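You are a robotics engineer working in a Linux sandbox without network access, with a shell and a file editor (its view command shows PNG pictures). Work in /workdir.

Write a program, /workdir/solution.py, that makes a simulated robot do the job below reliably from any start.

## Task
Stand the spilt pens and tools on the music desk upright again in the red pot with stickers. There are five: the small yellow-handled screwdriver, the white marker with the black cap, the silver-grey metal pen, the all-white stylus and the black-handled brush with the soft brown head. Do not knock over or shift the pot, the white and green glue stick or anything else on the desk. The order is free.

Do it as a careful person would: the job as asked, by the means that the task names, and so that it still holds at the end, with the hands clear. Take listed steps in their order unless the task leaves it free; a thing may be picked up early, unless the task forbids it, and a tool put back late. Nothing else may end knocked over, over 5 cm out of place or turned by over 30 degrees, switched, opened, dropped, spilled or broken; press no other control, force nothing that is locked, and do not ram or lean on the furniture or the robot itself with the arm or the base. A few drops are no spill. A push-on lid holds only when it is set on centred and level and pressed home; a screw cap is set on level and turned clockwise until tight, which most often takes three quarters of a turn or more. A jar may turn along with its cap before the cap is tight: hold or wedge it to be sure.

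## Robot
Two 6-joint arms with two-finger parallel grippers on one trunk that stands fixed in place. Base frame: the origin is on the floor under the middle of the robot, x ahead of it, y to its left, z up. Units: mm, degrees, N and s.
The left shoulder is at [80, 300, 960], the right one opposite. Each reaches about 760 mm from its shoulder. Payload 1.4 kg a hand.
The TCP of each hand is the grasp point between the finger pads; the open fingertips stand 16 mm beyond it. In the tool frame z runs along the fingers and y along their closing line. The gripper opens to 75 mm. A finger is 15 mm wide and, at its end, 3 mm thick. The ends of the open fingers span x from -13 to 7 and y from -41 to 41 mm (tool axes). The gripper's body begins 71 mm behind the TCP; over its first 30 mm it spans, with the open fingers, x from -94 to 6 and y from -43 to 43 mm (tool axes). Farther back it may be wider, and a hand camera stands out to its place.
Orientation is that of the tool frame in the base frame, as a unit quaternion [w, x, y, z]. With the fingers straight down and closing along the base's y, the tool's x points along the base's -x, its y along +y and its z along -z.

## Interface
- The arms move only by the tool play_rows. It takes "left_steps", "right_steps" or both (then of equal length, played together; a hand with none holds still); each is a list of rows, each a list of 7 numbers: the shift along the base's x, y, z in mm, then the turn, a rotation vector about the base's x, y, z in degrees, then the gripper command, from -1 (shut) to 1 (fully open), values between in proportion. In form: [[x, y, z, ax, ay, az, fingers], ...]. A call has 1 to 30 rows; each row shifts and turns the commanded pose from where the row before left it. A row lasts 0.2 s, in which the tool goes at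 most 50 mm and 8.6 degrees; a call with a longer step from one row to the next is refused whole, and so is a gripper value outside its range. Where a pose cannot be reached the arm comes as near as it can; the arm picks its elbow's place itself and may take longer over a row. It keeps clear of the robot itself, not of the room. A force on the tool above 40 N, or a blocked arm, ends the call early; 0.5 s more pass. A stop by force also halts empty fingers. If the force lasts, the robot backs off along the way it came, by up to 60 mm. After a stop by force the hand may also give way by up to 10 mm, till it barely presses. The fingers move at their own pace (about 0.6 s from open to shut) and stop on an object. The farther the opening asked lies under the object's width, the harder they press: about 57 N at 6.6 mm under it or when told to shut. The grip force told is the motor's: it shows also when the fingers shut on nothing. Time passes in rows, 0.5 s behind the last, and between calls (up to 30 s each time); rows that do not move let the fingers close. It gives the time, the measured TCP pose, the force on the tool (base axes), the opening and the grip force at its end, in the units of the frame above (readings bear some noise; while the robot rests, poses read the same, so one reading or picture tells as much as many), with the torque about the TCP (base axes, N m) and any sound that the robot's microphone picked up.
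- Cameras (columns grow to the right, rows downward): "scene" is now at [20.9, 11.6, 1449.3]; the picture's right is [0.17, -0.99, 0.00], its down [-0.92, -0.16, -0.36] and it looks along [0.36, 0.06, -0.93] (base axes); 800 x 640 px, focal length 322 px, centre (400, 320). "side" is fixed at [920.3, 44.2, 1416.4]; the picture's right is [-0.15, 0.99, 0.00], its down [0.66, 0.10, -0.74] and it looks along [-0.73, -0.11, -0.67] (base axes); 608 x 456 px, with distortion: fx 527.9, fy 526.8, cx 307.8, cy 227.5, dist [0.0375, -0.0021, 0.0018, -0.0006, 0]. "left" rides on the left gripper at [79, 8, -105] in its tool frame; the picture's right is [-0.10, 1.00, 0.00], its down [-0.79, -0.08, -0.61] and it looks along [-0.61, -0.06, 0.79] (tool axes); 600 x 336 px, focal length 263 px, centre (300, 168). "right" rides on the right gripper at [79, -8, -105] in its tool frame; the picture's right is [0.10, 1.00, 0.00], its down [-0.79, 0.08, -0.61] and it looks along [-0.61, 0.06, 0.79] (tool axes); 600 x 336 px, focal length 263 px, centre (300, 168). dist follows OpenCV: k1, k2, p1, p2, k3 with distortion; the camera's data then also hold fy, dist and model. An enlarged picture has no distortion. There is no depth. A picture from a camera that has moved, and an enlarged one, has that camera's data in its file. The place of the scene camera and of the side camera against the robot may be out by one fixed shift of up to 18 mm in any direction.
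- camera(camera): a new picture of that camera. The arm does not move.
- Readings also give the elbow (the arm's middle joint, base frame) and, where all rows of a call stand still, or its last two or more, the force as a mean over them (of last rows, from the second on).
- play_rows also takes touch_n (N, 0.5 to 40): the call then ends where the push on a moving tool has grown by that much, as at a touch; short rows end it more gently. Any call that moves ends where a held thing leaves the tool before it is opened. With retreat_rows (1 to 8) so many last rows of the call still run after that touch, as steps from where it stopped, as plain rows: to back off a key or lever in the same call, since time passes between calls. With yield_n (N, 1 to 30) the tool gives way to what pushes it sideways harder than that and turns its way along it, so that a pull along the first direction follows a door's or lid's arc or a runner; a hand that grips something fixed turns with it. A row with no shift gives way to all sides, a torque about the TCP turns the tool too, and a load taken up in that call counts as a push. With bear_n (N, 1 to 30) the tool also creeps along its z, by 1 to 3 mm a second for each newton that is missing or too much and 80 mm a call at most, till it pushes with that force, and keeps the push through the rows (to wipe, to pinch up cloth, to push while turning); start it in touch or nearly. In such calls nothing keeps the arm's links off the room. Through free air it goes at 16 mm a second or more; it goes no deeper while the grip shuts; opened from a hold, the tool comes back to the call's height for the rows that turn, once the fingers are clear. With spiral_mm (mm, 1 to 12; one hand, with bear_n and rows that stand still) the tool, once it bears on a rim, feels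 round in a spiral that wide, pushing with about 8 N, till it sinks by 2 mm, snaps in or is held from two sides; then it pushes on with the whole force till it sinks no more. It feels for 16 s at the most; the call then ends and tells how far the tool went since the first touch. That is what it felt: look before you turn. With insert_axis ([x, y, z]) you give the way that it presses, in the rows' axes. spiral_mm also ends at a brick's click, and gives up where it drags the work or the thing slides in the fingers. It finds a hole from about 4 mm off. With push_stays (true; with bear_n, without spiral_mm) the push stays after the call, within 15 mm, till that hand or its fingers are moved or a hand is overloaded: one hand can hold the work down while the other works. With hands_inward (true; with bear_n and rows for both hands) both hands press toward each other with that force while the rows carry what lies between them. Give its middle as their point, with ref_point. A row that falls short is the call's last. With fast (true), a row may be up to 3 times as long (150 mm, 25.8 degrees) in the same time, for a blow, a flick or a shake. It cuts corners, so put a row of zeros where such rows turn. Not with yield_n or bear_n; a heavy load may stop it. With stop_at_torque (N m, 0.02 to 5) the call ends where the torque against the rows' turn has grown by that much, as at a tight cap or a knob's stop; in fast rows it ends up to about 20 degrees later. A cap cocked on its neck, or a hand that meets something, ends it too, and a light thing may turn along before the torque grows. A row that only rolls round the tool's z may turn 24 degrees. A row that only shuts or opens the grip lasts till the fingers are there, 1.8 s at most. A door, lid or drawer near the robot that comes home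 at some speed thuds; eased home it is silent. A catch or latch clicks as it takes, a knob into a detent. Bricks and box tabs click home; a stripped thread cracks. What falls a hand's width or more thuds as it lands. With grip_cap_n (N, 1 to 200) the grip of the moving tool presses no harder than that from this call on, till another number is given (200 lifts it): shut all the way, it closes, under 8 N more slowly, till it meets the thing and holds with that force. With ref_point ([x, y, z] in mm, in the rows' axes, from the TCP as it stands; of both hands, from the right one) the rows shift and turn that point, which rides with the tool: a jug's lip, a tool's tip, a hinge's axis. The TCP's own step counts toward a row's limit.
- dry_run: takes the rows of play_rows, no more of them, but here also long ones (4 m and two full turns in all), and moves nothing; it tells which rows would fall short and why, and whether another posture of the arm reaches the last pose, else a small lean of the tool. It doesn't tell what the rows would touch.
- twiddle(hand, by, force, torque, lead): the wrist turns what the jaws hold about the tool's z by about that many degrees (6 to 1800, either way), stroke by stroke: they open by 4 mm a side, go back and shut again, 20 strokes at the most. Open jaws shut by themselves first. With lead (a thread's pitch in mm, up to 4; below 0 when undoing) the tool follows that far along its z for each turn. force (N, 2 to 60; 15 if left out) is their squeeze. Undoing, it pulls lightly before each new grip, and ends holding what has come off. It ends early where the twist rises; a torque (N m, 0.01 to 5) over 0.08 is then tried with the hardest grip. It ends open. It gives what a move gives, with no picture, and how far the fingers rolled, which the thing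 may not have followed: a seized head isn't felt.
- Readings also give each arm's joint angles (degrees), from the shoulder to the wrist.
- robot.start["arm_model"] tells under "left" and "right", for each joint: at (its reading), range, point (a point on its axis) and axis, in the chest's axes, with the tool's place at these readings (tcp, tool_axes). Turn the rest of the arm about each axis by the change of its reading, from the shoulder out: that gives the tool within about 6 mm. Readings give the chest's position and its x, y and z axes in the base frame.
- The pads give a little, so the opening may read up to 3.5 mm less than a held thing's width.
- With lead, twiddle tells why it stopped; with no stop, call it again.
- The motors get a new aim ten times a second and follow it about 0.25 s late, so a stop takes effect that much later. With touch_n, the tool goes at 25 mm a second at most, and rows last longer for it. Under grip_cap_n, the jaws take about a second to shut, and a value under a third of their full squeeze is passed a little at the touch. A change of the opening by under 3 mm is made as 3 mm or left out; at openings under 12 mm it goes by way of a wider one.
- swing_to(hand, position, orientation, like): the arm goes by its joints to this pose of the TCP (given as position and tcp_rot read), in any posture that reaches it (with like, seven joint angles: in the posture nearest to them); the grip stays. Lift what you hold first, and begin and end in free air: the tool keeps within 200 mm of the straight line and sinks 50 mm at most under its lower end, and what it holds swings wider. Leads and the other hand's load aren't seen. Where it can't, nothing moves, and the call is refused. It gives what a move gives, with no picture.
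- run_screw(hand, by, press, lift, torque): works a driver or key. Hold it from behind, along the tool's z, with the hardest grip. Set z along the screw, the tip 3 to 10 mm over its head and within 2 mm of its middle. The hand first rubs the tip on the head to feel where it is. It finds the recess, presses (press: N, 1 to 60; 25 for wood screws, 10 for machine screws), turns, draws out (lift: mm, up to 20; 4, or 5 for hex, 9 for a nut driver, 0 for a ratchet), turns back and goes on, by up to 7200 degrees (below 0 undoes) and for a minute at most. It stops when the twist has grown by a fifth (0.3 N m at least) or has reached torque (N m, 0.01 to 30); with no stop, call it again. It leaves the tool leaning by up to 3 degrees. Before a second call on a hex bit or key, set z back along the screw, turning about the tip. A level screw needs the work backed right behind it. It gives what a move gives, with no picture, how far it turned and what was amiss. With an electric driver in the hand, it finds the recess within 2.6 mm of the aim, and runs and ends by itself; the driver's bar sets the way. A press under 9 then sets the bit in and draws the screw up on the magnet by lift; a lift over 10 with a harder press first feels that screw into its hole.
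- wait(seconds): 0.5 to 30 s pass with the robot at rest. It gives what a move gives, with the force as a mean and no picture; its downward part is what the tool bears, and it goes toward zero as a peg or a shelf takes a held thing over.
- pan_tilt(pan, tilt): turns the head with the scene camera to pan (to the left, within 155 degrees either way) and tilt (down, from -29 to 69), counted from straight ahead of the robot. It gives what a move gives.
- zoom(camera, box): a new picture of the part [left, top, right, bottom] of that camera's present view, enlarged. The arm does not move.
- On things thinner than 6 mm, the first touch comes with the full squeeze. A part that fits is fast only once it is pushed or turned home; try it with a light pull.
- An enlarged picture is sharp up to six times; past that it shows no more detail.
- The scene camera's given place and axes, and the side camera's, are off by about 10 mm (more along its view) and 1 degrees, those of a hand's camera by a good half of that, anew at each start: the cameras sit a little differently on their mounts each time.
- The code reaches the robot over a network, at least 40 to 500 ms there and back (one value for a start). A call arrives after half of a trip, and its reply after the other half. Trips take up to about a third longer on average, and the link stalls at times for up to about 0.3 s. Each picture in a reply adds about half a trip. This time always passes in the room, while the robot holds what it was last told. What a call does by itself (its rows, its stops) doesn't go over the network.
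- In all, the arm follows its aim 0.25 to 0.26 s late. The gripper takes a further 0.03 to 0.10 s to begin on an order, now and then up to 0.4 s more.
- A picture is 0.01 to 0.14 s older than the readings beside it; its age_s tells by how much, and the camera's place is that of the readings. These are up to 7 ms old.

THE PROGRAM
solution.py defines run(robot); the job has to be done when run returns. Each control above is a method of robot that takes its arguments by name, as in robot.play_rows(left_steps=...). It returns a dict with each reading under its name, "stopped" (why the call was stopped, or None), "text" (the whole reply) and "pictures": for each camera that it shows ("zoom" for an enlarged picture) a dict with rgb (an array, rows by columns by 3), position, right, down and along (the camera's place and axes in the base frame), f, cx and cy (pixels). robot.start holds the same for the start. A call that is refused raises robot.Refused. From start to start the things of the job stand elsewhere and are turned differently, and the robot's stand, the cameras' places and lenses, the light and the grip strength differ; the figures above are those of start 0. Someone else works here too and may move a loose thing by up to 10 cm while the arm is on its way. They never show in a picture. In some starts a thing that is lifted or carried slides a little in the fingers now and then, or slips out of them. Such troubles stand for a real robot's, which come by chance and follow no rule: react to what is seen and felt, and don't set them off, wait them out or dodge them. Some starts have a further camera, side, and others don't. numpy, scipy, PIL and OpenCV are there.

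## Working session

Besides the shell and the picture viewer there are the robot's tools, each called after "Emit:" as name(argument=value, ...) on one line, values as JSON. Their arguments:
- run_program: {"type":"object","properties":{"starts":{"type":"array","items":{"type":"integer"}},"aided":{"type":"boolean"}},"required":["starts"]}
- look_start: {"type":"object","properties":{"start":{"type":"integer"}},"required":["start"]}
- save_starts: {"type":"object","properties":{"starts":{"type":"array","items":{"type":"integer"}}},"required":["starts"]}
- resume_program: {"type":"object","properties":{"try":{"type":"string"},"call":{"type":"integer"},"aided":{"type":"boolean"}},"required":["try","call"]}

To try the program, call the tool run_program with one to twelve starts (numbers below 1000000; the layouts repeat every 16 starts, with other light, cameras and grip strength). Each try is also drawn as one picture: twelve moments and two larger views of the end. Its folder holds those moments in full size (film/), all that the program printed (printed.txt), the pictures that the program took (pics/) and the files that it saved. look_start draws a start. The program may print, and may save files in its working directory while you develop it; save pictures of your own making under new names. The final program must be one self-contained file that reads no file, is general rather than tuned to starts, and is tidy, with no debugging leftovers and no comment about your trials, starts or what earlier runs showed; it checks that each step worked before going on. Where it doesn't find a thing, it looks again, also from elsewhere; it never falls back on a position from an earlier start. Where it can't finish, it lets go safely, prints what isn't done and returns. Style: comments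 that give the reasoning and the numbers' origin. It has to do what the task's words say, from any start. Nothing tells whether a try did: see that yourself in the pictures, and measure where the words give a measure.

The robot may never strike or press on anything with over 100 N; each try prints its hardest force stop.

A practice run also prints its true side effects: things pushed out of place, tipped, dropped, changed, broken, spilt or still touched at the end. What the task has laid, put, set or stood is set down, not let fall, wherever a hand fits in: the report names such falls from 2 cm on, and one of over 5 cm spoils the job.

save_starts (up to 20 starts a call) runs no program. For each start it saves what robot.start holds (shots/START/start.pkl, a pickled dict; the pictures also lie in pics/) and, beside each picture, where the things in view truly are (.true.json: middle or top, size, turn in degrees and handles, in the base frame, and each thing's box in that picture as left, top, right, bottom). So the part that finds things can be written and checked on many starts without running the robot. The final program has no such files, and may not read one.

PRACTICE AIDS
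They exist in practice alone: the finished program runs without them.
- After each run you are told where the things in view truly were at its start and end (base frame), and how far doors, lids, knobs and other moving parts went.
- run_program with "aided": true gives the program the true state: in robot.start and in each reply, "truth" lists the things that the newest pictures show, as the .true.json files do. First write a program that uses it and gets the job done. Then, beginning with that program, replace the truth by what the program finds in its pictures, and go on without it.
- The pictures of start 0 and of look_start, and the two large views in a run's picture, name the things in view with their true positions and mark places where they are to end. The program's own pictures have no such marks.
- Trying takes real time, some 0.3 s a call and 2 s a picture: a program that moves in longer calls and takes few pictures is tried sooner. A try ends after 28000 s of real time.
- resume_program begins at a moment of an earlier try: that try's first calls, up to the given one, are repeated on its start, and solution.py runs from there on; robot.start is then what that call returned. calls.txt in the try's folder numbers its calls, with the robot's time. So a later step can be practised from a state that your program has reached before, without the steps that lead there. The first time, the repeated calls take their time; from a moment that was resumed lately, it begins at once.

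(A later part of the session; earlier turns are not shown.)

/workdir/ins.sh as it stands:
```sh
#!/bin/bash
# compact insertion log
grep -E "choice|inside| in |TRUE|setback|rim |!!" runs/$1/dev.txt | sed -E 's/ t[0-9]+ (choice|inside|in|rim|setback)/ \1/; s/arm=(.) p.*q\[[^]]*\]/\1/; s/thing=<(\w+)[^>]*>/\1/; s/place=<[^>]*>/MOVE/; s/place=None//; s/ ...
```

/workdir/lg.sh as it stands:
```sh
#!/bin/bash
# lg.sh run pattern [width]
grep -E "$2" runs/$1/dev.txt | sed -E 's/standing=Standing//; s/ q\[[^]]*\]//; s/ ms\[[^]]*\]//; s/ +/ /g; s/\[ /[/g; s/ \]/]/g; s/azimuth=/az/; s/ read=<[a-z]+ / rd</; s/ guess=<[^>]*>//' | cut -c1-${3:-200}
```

```bash
cd /workdir && for s in 15 19; do ./ins.sh 017_start$s 520 | sed -E 's/#[0-9]+ rim d[0-9]+ best=\[[^]]*\] //g'; done;  ./lg.sh 017_start15 "survey|POT|bearings" 100 | head -12; grep -h " in d" runs/017*/dev.txt | grep -o "short=[-0-9.]*\|touched=True" | tr '\n' ' ' | sed 's/short=//g'; ./lg.sh 017_start19 "choice|gripped|aside" 200 | grep -A1 screw
```

```text
 POT 453,-104 | POT 424,-77 |
#16 choice screw <l f1 at60 a10 r0 p9> MOVE merit=0.64 | screw -169,33 t89 f810 |
#41 choice screw <r f0 at116 a10 r0 p10> merit=1.11 | screw 0,-5 t13 f909 | screw 15,4 t13 f905 | screw -5,2 t12 f793 |fit=0.79 |#73 inside error=[-2.1 2. 0.] over=33.22 sag=-0.86 r | screw -11,0 t12 f760 |#79 in d018 r short=5.42 place=0  | screw 1,3 t33 f750 |
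#85 choice stylu <r f0 at119 a10 r0 p10> merit=1.15 | stylu -5,-3 t13 f901 | stylu 18,7 t13 f896 | screw 1,0 t33 f750; stylu 3,10 t13 f774 |fit=0.83 |#118 inside error=[-14.8 -1.6 0.] over=15.87 sag=-0.65 r | stylu -8,9 t13 f759 |#123 in d028 r short=5.87 place=1  | stylu 2,11 t32 f751 |
#129 choice marke <l f0 at123 a10 r0 p6> merit=0.91 | marke -13,-10 t18 f899 | marke 22,-1 t19 f904 | POT 425,-77; screw 7,5 t28 f751; marke 6,0 t18 f779; stylu 1,13 t31 f751 |fit=0.91 |#164 inside error=[-6. -1. 0.] over=21.32 sag=4.46 l | screw 8,7 t27 f751; marke 1,0 t18 f757 |#169 in d039 l short=5.62 place=2  | screw 0,4 t33 f750; marke 7,-8 t32 f753 |
#175 choice metal <l f1 at126 a10 r0 p10> merit=1.18 | pen -24,-1 t13 f900 | pen 4,9 t12 f904 | POT 420,-73; screw 1,4 t33 f750; marke 7,-7 t32 f753; pen -7,18 t12 f780; stylu 1,15 t31 f751 |fit=0.76 |#210 inside error=[8.3 7.1 0.] over=20.68 sag=4.25 l | POT 420,-72; pen -3,21 t12 f763 |#215 in d050 l short=8.98 place=3  | pen 9,27 t20 f753 |
#221 choice metal <r f1 at126 a0 r-8 p10> merit=0.64 | brush 21,-22 t15 f876 | brush 9,3 t14 f872 | brush -4,-4 t12 f751; POT 417,-76; screw 0,7 t32 f750; marke 16,0 t24 f753; pen 7,28 t18 f753; stylu 1,17 t30 f751 |fit=0.83 |#253 inside error=[-4.8 -12.6 -0.] over=19.08 sag=-2.47 r | brush 1,-3 t11 f750; POT 413,-81; screw -1,9 t32 f750; marke 16,3 t25 f753; pen 6,29 t17 f754; stylu 1,19 t29 f752 |#258 in d060 r short=24.18 place=4 touched=True | brush -5,-1 t10 f751; P

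 POT 381,-112 |
#16 choice screw <l f1 at24 a10 r8 p10> MOVE merit=0.55 | screw -48,81 t83 f808 |
#46 choice screw <l f0 at116 a10 r0 p10> merit=0.96 | screw -2,8 t16 f908 | screw 12,-2 t15 f908 | screw -1,1 t16 f793 |fit=0.81 |#77 inside error=[-3.7 -0.1 0.] over=34.97 sag=1.15 l | screw -8,3 t16 f755 |#83 in d020 l short=3.17 place=0  | screw 1,0 t33 f750 |
#89 choice stylu <r f0 at119 a10 r8 p10> merit=0.95 | !! play_rows stopped in row 7 (right hand): the held thing left the tool; the commanded pose is now the measured one [] |#104 setback trouble=the right arm stopped: stopped in row 7 (right hand): the held thing left the tool; the commanded pose is now the measured one r |
#110 choice marke <l f0 at123 a10 r0 p6> merit=0.93 | marke -4,10 t12 f910 | marke 4,6 t12 f910 | marke -8,17 t11 f784 |fit=0.73 |#147 inside error=[4.1 0.5 -0.] over=15.49 sag=-1.52 l | marke -10,18 t11 f769 |#151 in d037 l short=7.09 place=1  | marke 11,8 t30 f753 |
#157 choice metal <r f1 at126 a10 r0 p10> merit=1.28 | pen -6,14 t19 f896 | pen 25,2 t20 f892 | pen 5,-8 t20 f768 |fit=0.69 |#190 inside error=[3.1 2.6 0.] over=8.26 sag=14.09 r | marke 12,10 t30 f753; pen 3,-8 t20 f757 |#193 in d047 r short=3.46 place=2  | pen 11,-17 t26 f753 |
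#199 choice stylu <r f0 at34 a0 r8 p10> MOVE merit=0.89 | stylu -41,153 t88 f805 |
#225 choice stylu <l f1 at119 a10 r0 p10> merit=1.07 | stylu 3,9 t17 f902 | stylu 18,-4 t17 f898 | stylu 3,13 t16 f782 |fit=0.64 |#257 inside error=[-2. -0.7 0.] over=23.19 sag=-1.48 l | screw 0,-1 t33 f750; marke 13,6 t28 f753; stylu 1,13 t16 f759 |#262 in d062 l short=6.99 place=3  | stylu 13,19 t26 f752 |
#268 choice brush <l f1 at55 a-25 r0 p10> MOVE merit=0.74 | brush -33,156 t87 f810 |
#293 choice brush <l f0 at112 a20 r0 p10> merit=0.96 | brush -2,5 t3 f898 | brush 12,3 t3 f897 | brush 3,-4 t3 f786; screw 1,1 t33 f750; marke 14,7 t27 f753; pen 8,-24 t24 f753 |fit=0.83 |#325 inside error=[-6.7 1.9 0.] over=29.83 sag=0.09 l | brush -5,-4 t4 f756; pen 11,-23 t24 f753 |#331 in d078 l short=6.03 place=4  | brush 1,-4 t12 f748; pen 9,-19 t27 f753 |

 TRUE POT 453,-104
#3 t1 survey d001 desk=pot[451.7 -110.8] glue[598.9 17.8 0.] marke[312. 109.]b-1(0.98) stylu[289. 30
#7 t17 bearings d002 arm=r p[339.1 21.4 910.2] gap0.0 shift=[4.3 3.8 2.6]
 TRUE POT 424,-77
#9 t22 survey d003 desk=pot[419.9 -81.5] glue[598.9 17.9 0.] marke[312. 109.]b-0(0.98) stylu[289. 30
#13 t38 bearings d004 arm=l p[340.5 40.3 908.9] gap0.0 shift=[-1.1 1.6 -0.7]
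#15 t43 survey d005 desk=pot[419.8 -81.5] glue[599. 17.8 0.] marke[312. 109.]b-1(0.98) stylu[289. 30
#40 t98 survey d010 desk=pot[419.8 -81.5] glue[599. 17.8 0.] screw[247. -48.]b94(1.00) marke[312. 10
#84 t170 survey d019 desk=pot[420.1 -81.5] glue[598.9 17.9 0.] marke[312. 109.]b-1(0.98) stylu[289. 
#128 t246 survey d029 desk=pot[420.2 -81.4] glue[598.9 17.9 0.] marke[312. 109.]b-1(0.98) metal[291.
 TRUE POT 425,-77; screw 7,5 t28 f751; marke 6,0 t18 f779; stylu 1,13 t31 f751
#174 t321 survey d040 desk=pot[422.2 -80.7] glue[599. 17.9 0.] metal[291. 84.]b-180(0.76) brush[387.
7.12 5.79 4.66 6.42 52.08 touched=True 7.03 9.34 6.49 7.70 8.93 47.49 touched=True 43.22 touched=True 13.04 42.55 touched=True 7.21 3.99 1.89 6.01 2.09 5.42 5.87 5.62 8.98 24.18 touched=True 24.10 touched=True 24.30 touched=True 3.17 7.09 3.46 6.99 6.03 4.09 3.52 6.69 10.46 3.67 #16 t44 choice thing=<screw foot[185.3 -149.2 756.] b0.2 z0.00> grip=<l f1 at24 a10 r8 p10> place=<screw foot[396.3 -7.5 756.] b-150.0 z0.00> merit=0.55
#33 t73 gripped arm=l p[288.2 -146.7 780.9] gap10.7 desk_z=14.78 aside=0.74
#46 t97 choice thing=<screw foot[393.2 -8.4 756.] b-151.0 z0.00> grip=<l f0 at116 a10 r0 p10> place=None merit=0.96
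#60 t121 gripped arm=l p[295.6 -60.6 777.3] gap10.5 desk_z=11.18 aside=2.34
```

View /workdir/runs/017_start15/film.png

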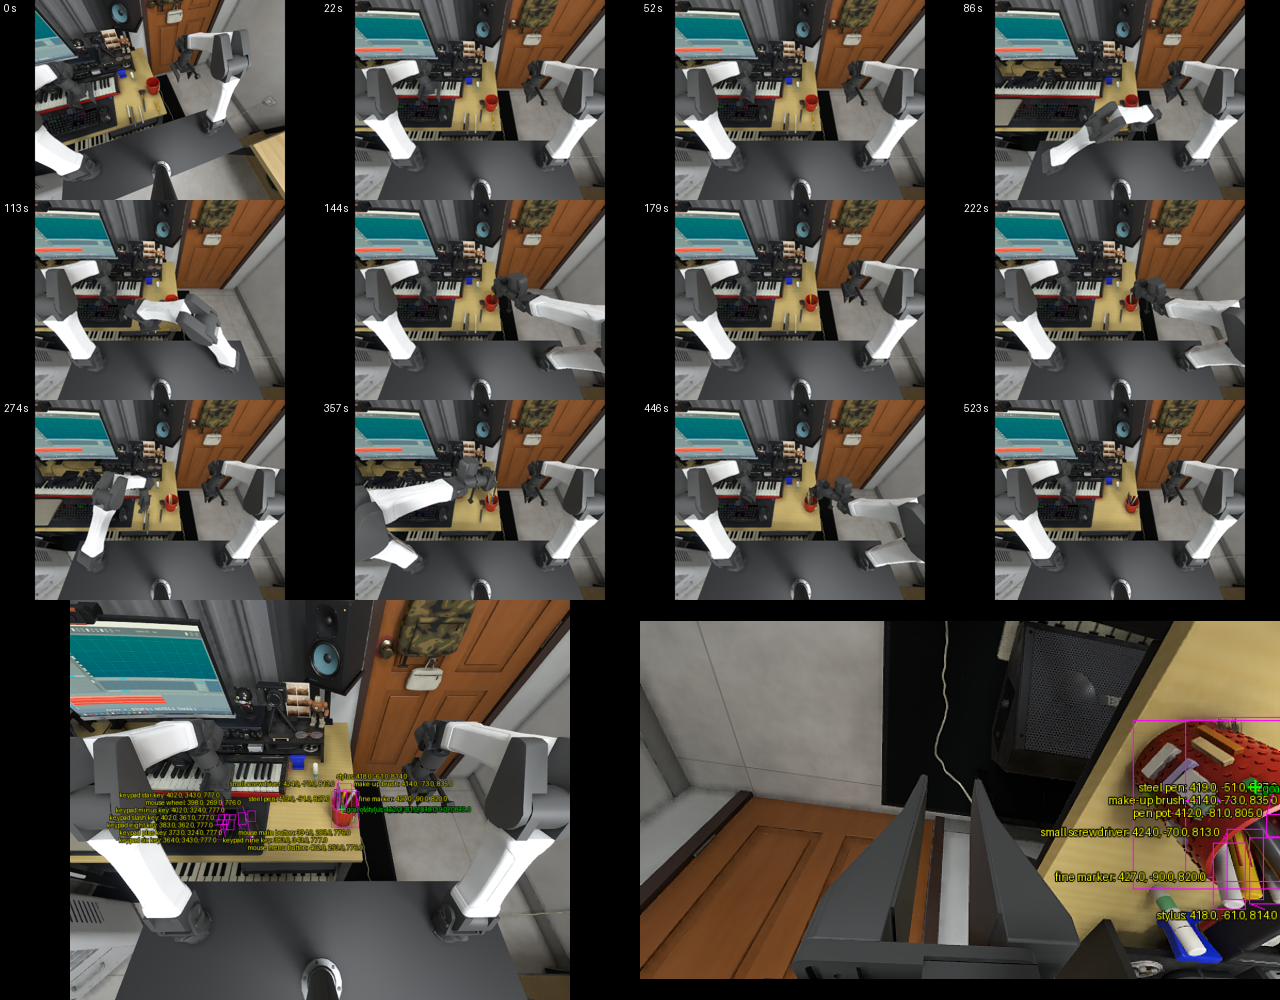

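```bash
cd /workdir && ls && wc -l parts/* && cat parts/a_head* parts/b_vision*
```

```text
__pycache__
e1.py
e2.py
e3.py
e4.py
e5.py
e6.py
e7.py
ed.py
ins.sh
kin.py
lg.sh
lib.py
m_scene.png
mk.sh
mont.py
parts
pics
runs
shots
solution.py
start0
t1.py
t10.py
t10e.py
t11.py
t12.py
t13.py
t14.py
t15.py
t16.py
t17.py
t18.py
t19.py
t2.py
t20.py
t21.py
t22.py
t3.py
t4.py
t5.py
t6.py
t7.py
t8.py
t9.py
v.png
v1.png
  129 parts/a_head.py
  413 parts/b_vision.py
  216 parts/c_arm.py
  371 parts/d_plan.py
  418 parts/e_job.py
   34 parts/xbase.py
   62 parts/z_dev.py
 1643 total
"""Stand five spilt pens and tools upright in the red pot.

The head camera maps the desk.  For each thing a planner picks an arm and a
grip at the upper end that can be reached and is clear of everything, both on
the desk and over the pot; a thing that has no such grip is first laid down
where it has one.  The hand's camera steers the fingers onto the thing, the head
camera steers its lower end into the pot, and it is lowered to the pot's floor
before the fingers open.

Units are mm, degrees and N, in the base frame unless "tool" is said.
"""
from dataclasses import dataclass, replace
from itertools import product

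import cv2
import numpy as np
from scipy.spatial.transform import Rotation

UP = np.array([0.0, 0.0, 1.0])

# Sizes of the desk and the things, measured in enlarged top views.
DESK_Z = 750.0
POT_RIM_Z = DESK_Z + 110.0
POT_FLOOR_Z = DESK_Z + 4.0
POT_RADIUS = 44.0           # outside, at the rim; the wall is 4 mm thick
POT_FOOT_RADIUS = 40.0
GLUE_RADIUS = 10.0
GLUE_HEIGHT = 86.0


@dataclass(frozen=True)
class Kind:
    """A thing as a row of round parts, from the end that goes down to the top."""
    name: str
    parts: tuple            # (from, to, diameter, colour) each
    grip: float             # where it is held for the pot, from its lower end
    axis_z: float           # height of its axis over the desk as it lies
    either_way: bool        # whether it may stand on either end

    @property
    def length(self):
        return self.parts[-1][1]

    def diameter(self, at):
        return next((d for _, to, d, _ in self.parts if at <= to), self.parts[-1][2])

    def reversed(self):
        parts = tuple((self.length - b, self.length - a, d, c) for a, b, d, c in self.parts[::-1])
        return replace(self, parts=parts)


# The pot is 106 mm deep inside, so a grip 115 mm or more from the lower end
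# keeps the fingers over the rim.  The brush is held at its ferrule, head up,
# and the screwdriver by its handle, blade down.
KINDS = (
    Kind("screwdriver", ((0, 56, 3.5, "plain"), (56, 130, 11.5, "yellow")), 116, 6.0, False),
    Kind("marker", ((0, 47, 11.5, "dark"), (47, 140, 11, "white")), 123, 6.0, True),
    Kind("metal pen", ((0, 147, 9.5, "grey"),), 126, 5.0, True),
    Kind("stylus", ((0, 135, 9, "white"),), 119, 4.5, True),
    Kind("brush", ((0, 22, 8, "grey"), (22, 95, 12, "grey"), (95, 111, 14.5, "gold"), (111, 127, 19, "gold"),
                   (127, 145, 32, "dark"), (145, 173, 46, "dark")), 112, 12.0, False),
)


@dataclass(frozen=True)
class Thing:
    """A thing somewhere: its lower end, and the unit vector from there to its top."""
    kind: Kind
    foot: np.ndarray
    axis: np.ndarray

    def at(self, distance):
        return self.foot + np.multiply.outer(distance, self.axis)

    @property
    def middle(self):
        return self.at(self.kind.length / 2)

    @property
    def bearing(self):
        return bearing_of(self.axis)

    def reversed(self):
        return Thing(self.kind.reversed(), self.at(self.kind.length), -self.axis)

    def shifted(self, by):
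        return replace(self, foot=self.foot + by)

    def balls(self):
        """Centres and radii of balls that fill it."""
        along = np.linspace(3, self.kind.length - 3, 20)
        return self.at(along), np.array([self.kind.diameter(s) / 2 for s in along])


class Setback(Exception):
    """A step did not work out; the hand lets go safely and the desk is surveyed anew."""


def unit(v):
    return v / np.linalg.norm(v, axis=-1, keepdims=True)


def level(bearing):
    """Horizontal unit vectors, counted from straight ahead to the left."""
    a = np.radians(bearing)
    return np.stack([np.cos(a), np.sin(a), np.zeros_like(a)], axis=-1)


def bearing_of(v):
    return np.degrees(np.arctan2(v[..., 1], v[..., 0]))


def wrapped(angle):
    return (angle + 180.0) % 360.0 - 180.0


def turned(axis, angle):
    return Rotation.from_rotvec(np.radians(angle) * np.asarray(axis)).as_matrix()


def ramp(x, zero, one):
    return np.clip((x - zero) / (one - zero), 0.0, 1.0)


def grid(*axes):
    """All combinations of the given values, one a row."""
    return np.stack(np.meshgrid(*axes, indexing="ij"), axis=-1).reshape(-1, len(axes)).astype(float)


# --------------------------------------------------------------------------
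# Seeing
# --------------------------------------------------------------------------

# The part of the desk's plane that the arms can work in, as a top view.
CELL = 2.0
MAP_X = np.arange(130.0, 800.0, CELL)
MAP_Y = np.arange(-300.0, 330.0, CELL)
MAP_POINTS = grid(MAP_X, MAP_Y, [DESK_Z]).reshape(len(MAP_X), len(MAP_Y), 3)


class View:
    """A picture, its pinhole camera, and for each colour a map of how well each pixel fits it."""

    def __init__(self, picture, wood=None):
        self.rgb = cv2.GaussianBlur(picture["rgb"].astype(np.float32), (0, 0), 0.8)
        self.origin = np.array(picture["position"], float)
        self.axes = np.array([picture["right"], picture["down"], picture["along"]], float)
        self.focal = float(picture["f"])
        self.centre = np.array([picture["cx"], picture["cy"]]) - 0.5    # of pixel indices
        self.seen = np.ones(self.rgb.shape[:2], np.float32)             # 0 where the hand is in the way
        self.wood = self._wood_colour() if wood is None else wood
        self.maps = self._colour_maps()

    def _wood_colour(self):
        """The desk is by far the largest dull yellow area in the work space."""
        colours = self.sample(self.rgb, MAP_POINTS[::2, ::2]).reshape(-1, 3) + 1.0
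        green, blue = colours[:, 1] / colours[:, 0], colours[:, 2] / colours[:, 1]
        like = (green > 0.72) & (green < 1.12) & (blue > 0.33) & (blue < 0.78) & (colours[:, 1] > 50)
        if like.sum() < 30:
            raise Setback("the desk is not in view")
        return np.median(colours[like], axis=0)

    def _colour_maps(self):
        """Colours as ratios to the desk's, which cancels the light's strength and cast.

        On this scale colourless things have 0.4 to 0.5 more (log) blue than
        wood, the yellow handle 0.6 or more less, and the pot over 0.8 more red.
        """
        ratio = (self.rgb + 6.0) / (self.wood + 6.0).astype(np.float32)
        blue, red = np.log(ratio[..., 2] / ratio[..., 1]), np.log(ratio[..., 0] / ratio[..., 1])
        light = ratio[..., 1]
        wood = (ramp(blue, 0.33, 0.20) * ramp(blue, -0.42, -0.25) * ramp(abs(red), 0.32, 0.20)
                * ramp(light, 0.30, 0.42))
        # Brightness counts against the wood close by, so that shadows matter little.
        light = light * (cv2.blur(wood, (45, 45)) + 0.02) / (cv2.blur(wood * light, (45, 45)) + 0.02)
        colourless = ramp(blue, 0.16, 0.30) * ramp(red, 0.45, 0.25)
        yellow = ramp(blue, -0.22, -0.45) * ramp(light, 0.2, 0.35)
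        maps = {
            "wood": wood,
            "other": 1.0 - wood,
            "plain": colourless,
            "white": colourless * ramp(light, 0.72, 0.95),
            "grey": colourless * (1.0 - 0.7 * ramp(light, 0.85, 1.10)),
            "dark": ramp(light, 0.80, 0.60) * ramp(blue, 0.05, 0.20) * ramp(red, 0.55, 0.40),
            "yellow": yellow,
            "gold": 1.0 - colourless,
            "red": ramp(red, 0.45, 0.70) * ramp(red + blue, 0.40, 0.65) * ramp(ratio[..., 0], 0.12, 0.2),
            "green": ramp(red, -0.35, -0.50) * ramp(blue, 0.7, 0.5) * ramp(light, 0.3, 0.45),
        }
        return {name: image.astype(np.float32) for name, image in maps.items()}

    def pixels(self, points):
        local = (np.asarray(points) - self.origin) @ self.axes.T
        return self.centre + self.focal * local[..., :2] / np.maximum(local[..., 2:], 1.0)

    def ray(self, pixel):
        return unit(np.append((np.asarray(pixel) - self.centre) / self.focal, 1.0) @ self.axes)

    def sample(self, image, points):
        """The image's values where points (rows, columns, 3) show; 0 outside of it."""
        where = self.pixels(points).astype(np.float32)
        return np.concatenate([cv2.remap(image, where[i:i + 30000], None, cv2.INTER_LINEAR)
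                               for i in range(0, len(where), 30000)])

    def outline(self, points, margin):
        """The mask of what a convex body with these corners covers, widened by some pixels."""
        mask = np.zeros(self.seen.shape, np.uint8)
        hull = cv2.convexHull(np.clip(self.pixels(points), -3000, 3000).round().astype(np.int32))
        cv2.fillConvexPoly(mask, hull, 1)
        cv2.polylines(mask, [hull], True, 1, 2 * max(1, round(margin)))
        return mask > 0

    def agreement(self, inner, outers, colours, against, weights, least_seen=0.5):
        """How well the picture bears out each of many guessed outlines, from 0 to 1.

        An outline is a row of probes.  A probe's inner point should show its
        colour, and none of its outer points the colour that it is set against.
        Hidden probes are left out, but a guess loses in proportion where less
        than the share least_seen of it shows.
        """
        fits = np.prod([self.sample(self.seen, points) for points in (inner, *outers)], axis=0)
        seen = fits @ weights
        for colour in set(colours):
            fits[:, colours == colour] *= self.sample(self.maps[colour], inner[:, colours == colour])
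        for colour, outer in product(set(against), outers):
            fits[:, against == colour] *= 1.0 - self.sample(self.maps[colour], outer[:, against == colour])
        return fits @ weights / np.maximum(seen, least_seen * weights.sum())


def best_fit(score, guess, spans, steps):
    """Search a grid round the guess for the highest score, then two finer ones round the best.

    Where the score has a flat top, its middle is taken; so what cannot be seen stays as it was guessed.
    """
    guess, spans, steps = (np.array(v, float) for v in (guess, spans, steps))
    for _ in range(3):
        offsets = grid(*(step * np.arange(-round(span / step), round(span / step) + 1) for span, step in zip(spans, steps)))
        scores = np.concatenate([score(guess + offsets[i:i + 4000]) for i in range(0, len(offsets), 4000)])
        best = np.argmax(scores - 1e-4 * np.linalg.norm(offsets / steps, axis=1))
        weights = np.exp((scores - scores[best]) / 0.008) * (abs(offsets - offsets[best]) <= 4.5 * steps).all(axis=1)
        guess, spans, steps = guess + weights @ offsets / weights.sum(), np.minimum(spans, steps), steps / 3
    return guess, scores[best]


def bar_pattern(kind, start=-np.inf, stop=np.inf, pitch=5.0, paint=None, end_weight=7.0):
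    """The outline of a thing, or of its stretch from start to stop, as probes.

    Gives each probe's inner point and two outer points (along and across the
    axis), its colour, the colour it is set against and its weight.  With
    paint, all parts count as that colour.
    """
    probes = []
    for a, b, diameter, colour in kind.parts:
        count, colour = max(1, round((b - a) / pitch)), paint or colour
        inner, outer = (0.27 * diameter if diameter > 5 else 0.0), 0.62 * diameter + 2.0
        for n, side in product(range(count), (-1, 1)):
            s = a + (n + 0.5) * (b - a) / count
            # Half of the probes ask for bare wood beside it; the others ask only for
            # another colour, so that a thing which lies against another still counts.
            # Polished brass mirrors the wood, and is told only from the colourless parts next to it.
            against = paint or ("plain" if colour == "gold" else "other" if (n % 2) * 2 - 1 == side else colour)
            probes.append(((s, side * inner), (s, -outer), (s, outer), colour, against, (b - a) / count))
    # The ends and the borders between colours fix where it lies along its axis.
    borders = [(0.0, -1, kind.parts[0][3]), (kind.length, 1, kind.parts[-1][3])]
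    borders += [(lower[1], out, part[3]) for lower, upper in zip(kind.parts, kind.parts[1:])
                for out, part in ((1, lower), (-1, upper)) if lower[3] != upper[3] and part[2] > 5 and not paint]
    for (s, out, colour), step in product(borders, (2.5, 6.0)):
        probes.append(((s - out * step, 0), (s + out * step, 0), (s + out * step, 0), paint or colour,
                       paint or colour, end_weight))
    return tuple(np.array(column) for column in zip(*(p for p in probes if start <= p[0][0] <= stop)))


def bar_agreement(view, pattern, feet, axes, least_seen=0.5):
    """Scores for a round bar at each of the given places.  Its outline lies square to the sight line."""
    sideways = unit(np.cross(axes, feet - view.origin))
    inner, *outers = (feet[:, None] + spots[:, :1] * axes[:, None] + spots[:, 1:] * sideways[:, None]
                      for spots in pattern[:3])
    return view.agreement(inner, outers, *pattern[3:], least_seen)


def fit_lying(view, guess, pattern, pivot, spans, steps):
    """Move a lying thing along and across its axis, and turn it about pivot, until it fits best."""
    def placed(trials):
        axes = level(guess.bearing + trials[:, 2])
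        centres = guess.at(pivot + trials[:, 0]) + trials[:, 1:2] * np.cross(UP, guess.axis)
        return centres - pivot * axes, axes

    best, score = best_fit(lambda t: bar_agreement(view, pattern, *placed(t)), (0, 0, 0), spans, steps)
    feet, axes = placed(best[None])
    return Thing(guess.kind, feet[0], axes[0]), score


def find_lying(view, kinds, enough=0.5):
    """The things that lie on the desk, each with its score.  The best match goes first and claims its pixels."""
    # Each thing has a part about 10 mm thick at two thirds or at a third of its length, so
    # only narrow spots amid the wood need be tried for that point.
    other = view.sample(view.maps["other"] * view.seen, MAP_POINTS + 6.0 * UP)
    wood = view.sample(view.maps["wood"], MAP_POINTS + 6.0 * UP)
    spots = MAP_POINTS[(cv2.blur(other, (3, 3)) > 0.6) & (cv2.blur(wood, (13, 13)) > 0.25)][::2]
    if len(spots) == 0:
        return []
    candidates = []
    for kind in kinds:
        pivot = kind.length * (1 / 3 if kind.name == "brush" else 2 / 3)
        coarse, fine = bar_pattern(kind, pitch=16.0), bar_pattern(kind)
        centres = spots + kind.axis_z * UP
        bearings = np.arange(0.0, 360.0, 5.0)
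        scores = np.array([bar_agreement(view, coarse, centres - pivot * axis, np.tile(axis, (len(spots), 1)), 0.8)
                           for axis in level(bearings)])
        for _ in range(4):
            turn, spot = np.unravel_index(np.argmax(scores), scores.shape)
            if scores[turn, spot] < 0.6 * enough:
                break
            axis = level(bearings[turn])
            guess = Thing(kind, centres[spot] - pivot * axis, axis)
            thing = fit_lying(view, guess, fine, pivot, (21, 3, 4), (3, 1, 1))[0]
            candidates.append((thing, bar_agreement(view, fine, thing.foot[None], thing.axis[None], 0.9)[0]))
            offset = centres - centres[spot]
            same_line = (abs(offset @ np.cross(UP, axis)) < 9) & (abs(offset @ axis) < 110)
            scores[np.ix_(abs(wrapped(bearings - bearings[turn])) < 90, same_line)] = -1.0
    found = []
    for thing, score in sorted(candidates, key=lambda pair: -pair[1]):
        if score > enough and not any(o.kind.name == thing.kind.name or coincide(o, thing) for o, _ in found):
            found.append((thing, score))
    return found


def find_shift(view, things, likely):
    """The shift that brings the most of some mapped things onto their pictures, or None.

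    A camera that is turned a little sets each thing up to 12 mm off the common
    shift.  Pens look much alike, so the search also leans to a likely shift.
    """
    steps = np.arange(-66.0, 67.0, 3.0)
    shifts = grid(steps, steps, [0.0])
    leeway = cv2.getStructuringElement(cv2.MORPH_ELLIPSE, (9, 9))
    support = -(np.linalg.norm(shifts - likely, axis=1) / 150.0) ** 2
    for thing in things:
        pattern = bar_pattern(thing.kind, pitch=8.0)
        fits = np.max([bar_agreement(view, pattern, thing.middle + shifts - axis * thing.kind.length / 2,
                                     np.tile(axis, (len(shifts), 1)), 0.9)
                       for axis in level(thing.bearing + np.arange(-6.0, 7.0, 3.0))], axis=0)
        fits = cv2.dilate(fits.reshape(len(steps), -1) ** 2, leeway)
        support += cv2.GaussianBlur(fits, (0, 0), 2.0).ravel()
    note("shifts", shift=shifts[np.argmax(support)], support=support.max())
    return shifts[np.argmax(support)] if support.max() > 0.25 else None


def coincide(one, other):
    """Whether two matches run along the same pixels for a good part of their length."""
    gaps = np.linalg.norm(one.balls()[0][:, None, :2] - other.balls()[0][None, :, :2], axis=-1)
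    return np.mean(gaps.min(axis=1) < 7.0) > 0.3


def ring(radius, z, bearings):
    return radius * level(np.asarray(bearings, float)) + z * UP


def pot_corners(centre, filled):
    """Corners of a body round the pot and its stickers, and round the things that lean in it."""
    rings = [(POT_FOOT_RADIUS + 6, DESK_Z), (POT_RADIUS + 3, POT_RIM_Z)] + [(POT_RADIUS + 20, POT_RIM_Z + 55)] * filled
    return centre + np.concatenate([ring(radius, z, np.arange(0, 360, 15)) for radius, z in rings])


def glue_corners(centre):
    around = np.arange(0, 360, 45)
    return centre + np.concatenate([ring(GLUE_RADIUS, z, around) for z in (DESK_Z, DESK_Z + GLUE_HEIGHT)])


def find_pot(view, near=None):
    """The pot's axis as (x, y, 0), from its red outline, or None.

    The outline is the far half of the rim, the two sides and the near half of
    the foot.  The rim counts double, since that is where things go in.
    """
    def score(trials):
        centres = np.pad(trials, ((0, 0), (0, 1)))
        away = bearing_of(centres.mean(axis=0) - view.origin)

        def outline(margin):
            return np.concatenate(
                [ring(POT_RADIUS + margin, POT_RIM_Z, away + np.linspace(-90, 90, 36)),
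                 ring(POT_FOOT_RADIUS + margin, DESK_Z + 2, away + np.linspace(110, 250, 8))]
                + [ring(POT_RADIUS - 1 + margin, z, [away - 90, away + 90]) for z in np.arange(775, 850, 15)])

        inner, outer = (np.concatenate([outline(2.0 * sign), outline(6.0 * sign)]) for sign in (-1, 1))
        red = np.array(["red"] * len(inner))
        return view.agreement(centres[:, None] + inner, [centres[:, None] + outer], red, red, np.ones(len(red)))

    if near is None:
        red = view.sample(view.maps["red"], MAP_POINTS + (POT_RIM_Z - DESK_Z) * UP)
        filled = cv2.blur(red, (35, 35))
        near = MAP_POINTS[np.unravel_index(np.argmax(filled), filled.shape)]
        spans = (84, 40)    # the pot's near wall fills the top view as well as its mouth does
    else:
        spans = (16, 16)
    best, fit = best_fit(score, near[:2], spans, (4, 4))
    best, fit = best_fit(score, best, (3, 3), (1, 1))
    return np.append(best, 0.0) if fit > 0.4 else None


def find_rim(view, guess, tip, sight):
    """The middle of the pot's rim and the pot's axes, seen by a hand's camera from close beside it; or None.

    The outline is the two sides, and the rim's near arc from below or its far
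    arc from above.  Its width gives the distance and its bend the height.  The
    guess comes from the head, which has placed the held thing's tip in the pot
    to some 7 mm across its line of sight, but only to 25 mm along it.
    """
    away = unit((guess - view.origin) * (1, 1, 0))
    frame = np.array([away, np.cross(UP, away), UP])
    tangent = np.degrees(np.arccos(min(POT_RADIUS / np.linalg.norm((guess - view.origin)[:2]), 0.7)))
    across = np.linspace(-1, 1, 30)
    beside = unit(np.cross(UP, sight))
    doubts = np.array([25.0 * sight, 7.0 * beside, 7.0 * np.cross(sight, beside)])

    def outline(margin, above):
        arc = across * (180.0 - tangent) if above else 180.0 + across * tangent
        sides = [ring(POT_RADIUS - depth / 28 + margin, -depth, [180.0 - tangent, 180.0 + tangent])
                 for depth in np.arange(3.0, 30.0, 4.0)]
        return np.concatenate([ring(POT_RADIUS - 1.0 + margin, margin, arc)] + sides) @ frame

    def score(centres, leans, margins):
        turns = Rotation.from_rotvec(np.radians(leans) @ frame[:2]).as_matrix()
        above = (((view.origin - centres) * turns[..., 2]).sum(axis=1) > 0).astype(int)
        inner, outer = (centres[:, None] + np.array([np.concatenate([outline(sign * m, up) for m in margins])
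                                                     for up in (False, True)])[above] @ np.swapaxes(turns, 1, 2)
                        for sign in (-1, 1))
        red = np.array(["red"] * inner.shape[1])
        off = (np.einsum("ni,nij->nj", tip - centres, turns) - (tip - guess)) @ np.linalg.inv(doubts)
        return (view.agreement(inner, [outer], red, red, np.ones(len(red)), 0.6)
                - 0.02 * (off ** 2).sum(axis=1) - 0.01 * ((leans / 6.0) ** 2).sum(axis=1))

    coarse = best_fit(lambda t: score(guess + t @ doubts, 0.0 * t[:, :2], (2.5, 6.0)), (0, 0, 0), (2, 3, 3), (0.2, 0.5, 0.5))[0]
    near = guess + coarse @ doubts
    best, fit = best_fit(lambda t: score(near + t[:, :3] @ frame, t[:, 3:], (0.7, 2.0)),
                         np.zeros(5), (6, 2, 4, 6, 9), (3, 2, 2, 3, 3))
    centre, turn = near + best[:3] @ frame, Rotation.from_rotvec(np.radians(best[3:]) @ frame[:2]).as_matrix()
    note("rim", coarse=coarse, best=best, fit=fit, view=view, rim=(centre, turn), case=(guess, tip, sight))
    return (centre, turn) if fit > 0.4 else None


def find_glue(view):
    """The glue stick's axis as (x, y, 0), or None: white, with a green band 13 to 28 mm up."""
    heights = np.tile(np.arange(16.0, GLUE_HEIGHT, 6.0), 2)
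    sides = np.repeat([-1.0, 1.0], len(heights) // 2)
    colours = np.append(np.where(heights < 30, "green", "white"), "white")
    weights = np.append(np.where(heights < 30, 3.0, 1.0), 5.0)

    def score(trials):
        centres = np.pad(trials, ((0, 0), (0, 1)))[:, None] + DESK_Z * UP
        sideways = unit(np.cross(UP, centres - view.origin))
        away = np.cross(sideways, UP)
        inner, outer = (np.concatenate([centres + heights[:, None] * UP + radius * sides[:, None] * sideways - 5 * away,
                                        centres + GLUE_HEIGHT * UP + radius * away], axis=1)
                        for radius in (GLUE_RADIUS - 3.5, GLUE_RADIUS + 4.0))
        return view.agreement(inner, [outer], colours, colours, weights)

    white = view.sample(view.maps["white"], MAP_POINTS + 70.0 * UP)
    wood = view.sample(view.maps["wood"], MAP_POINTS + 70.0 * UP)
    spots = MAP_POINTS[(cv2.blur(white, (5, 5)) > 0.7) & (cv2.blur(wood, (21, 21)) > 0.15)][:, :2]
    if len(spots) == 0:
        return None
    best, fit = best_fit(score, spots[np.argmax(score(spots))], (10, 4), (2, 2))
    note("glue", best=best, fit=fit)
    return np.append(best, 0.0) if fit > 0.6 else None


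def find_camera_shift(view, position, rotation):
    """Where a hand's camera truly sits, less its given place (tool frame), from the shut fingers' point; or None."""
    sight = unit(TIP_CORNER - (view.origin - position) @ rotation)
    sideways = np.array([0.0, 1.0, 0.0])
    upward = unit(np.cross(sideways, sight))
    # Seen from the camera the two fingers make one wedge, which widens by 0.165 mm a side for each mm back.
    back = np.tile([3.0, 6.0, 10.0, 14.0, 18.0, 22.0], 2)[:, None]
    sides = np.repeat([-1.0, 1.0], 6)[:, None] * sideways
    edges = TIP_CORNER - back * (0, 0, 1) + sides * (1.3 + 0.165 * back)
    inner, outer = (np.concatenate([edges + way * sides, [TIP_CORNER + way * upward]]) for way in (-0.7, 0.7))
    dark, weights = np.array(["dark"] * len(inner)), np.append(np.ones(len(edges)), 6.0)
    seen, view.seen = view.seen, np.ones_like(view.seen)

    def score(trials):
        moves = (trials @ [sideways, upward])[:, None]
        return view.agreement(position + (inner + moves) @ rotation.T, [position + (outer + moves) @ rotation.T],
                              dark, dark, weights)

    best, fit = best_fit(score, (0, 0), (12, 12), (0.75, 0.75))
    view.seen = seen
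    note("camera", best=best, fit=fit)
    return -best @ [sideways, upward] if fit > 0.6 else None


def mark_changes(view, before):
    """Add a map "new" of what differs from an earlier view.  A shadow keeps the hue, and takes under half the light."""
    change = np.log((view.rgb + 12.0) / (before.rgb + 12.0))
    still = (view.maps["wood"] > 0.5) & (before.maps["wood"] > 0.5) | (view.maps["red"] > 0.5) & (before.maps["red"] > 0.5)
    if still.any():
        change -= np.median(change[still], axis=0)
    light = change.mean(axis=-1)
    hue = abs(change - light[..., None]).max(axis=-1)
    view.maps["new"] = np.max([ramp(hue, 0.09, 0.20), ramp(light, 0.15, 0.35), ramp(light, -0.6, -0.9)], axis=0)


def find_held(sightings, at):
    """Where a held thing is in the last of some head views, how far it has turned in the fingers, and the score.

    Each sighting is a view with its changes marked, the thing as the arm's
    readings have it, and the fingers' closing line.  One horizontal offset and
    one turn in the fingers, which hold it at "at", must fit all of them.  Only
    the lower part is used, since the fingers hide the rest.
    """
    pattern = bar_pattern(sightings[0][1].kind, stop=at - 40.0, pitch=4.0, paint="new", end_weight=22.0)

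    def placed(thing, closing, trials):
        angles = np.radians(trials[:, 2:])
        axes = np.cos(angles) * thing.axis + np.sin(angles) * np.cross(closing, thing.axis)
        return thing.at(at) + np.pad(trials[:, :2], ((0, 0), (0, 1))) - at * axes, axes

    def score(trials):
        fits = [bar_agreement(view, pattern, *placed(thing, closing, trials)) for view, thing, closing in sightings]
        return np.mean(fits, axis=0) - (np.hypot(trials[:, 0], trials[:, 1]) / 150) ** 2 - (trials[:, 2] / 80) ** 2

    best, fit = best_fit(score, (0, 0, 0), (54, 54, 30), (3, 3, 3))
    feet, axes = placed(*sightings[-1][1:], best[None])
    note("held", best=best, fit=fit)
    # What shows as its lower end from above is that end's near edge.
    kind, away = sightings[0][1].kind, unit((feet[0] - sightings[0][0].origin) * (1, 1, 0))
    return Thing(kind, feet[0] + kind.diameter(0.0) / 2 * away, axes[0]), best[2], fit


def added_to_pot(view, before, pot):
    """The area (mm2) of what is new in and over the pot's mouth, and is not the pot itself."""
    mark_changes(view, before)
    mouth = view.outline(pot + np.concatenate([ring(POT_RADIUS + r, POT_RIM_Z + z, np.arange(0, 360, 15))
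                                               for r, z in ((-4, 0), (10, 35))]), 1)
    new = (view.maps["new"] > 0.5) & (view.maps["red"] < 0.5) & mouth
    new = cv2.morphologyEx(new.astype(np.uint8), cv2.MORPH_OPEN, np.ones((5, 5), np.uint8))
    area = new.sum() * (np.linalg.norm(pot + POT_RIM_Z * UP - view.origin) / view.focal) ** 2
    note("added", added=area, view=view)
    return area
```

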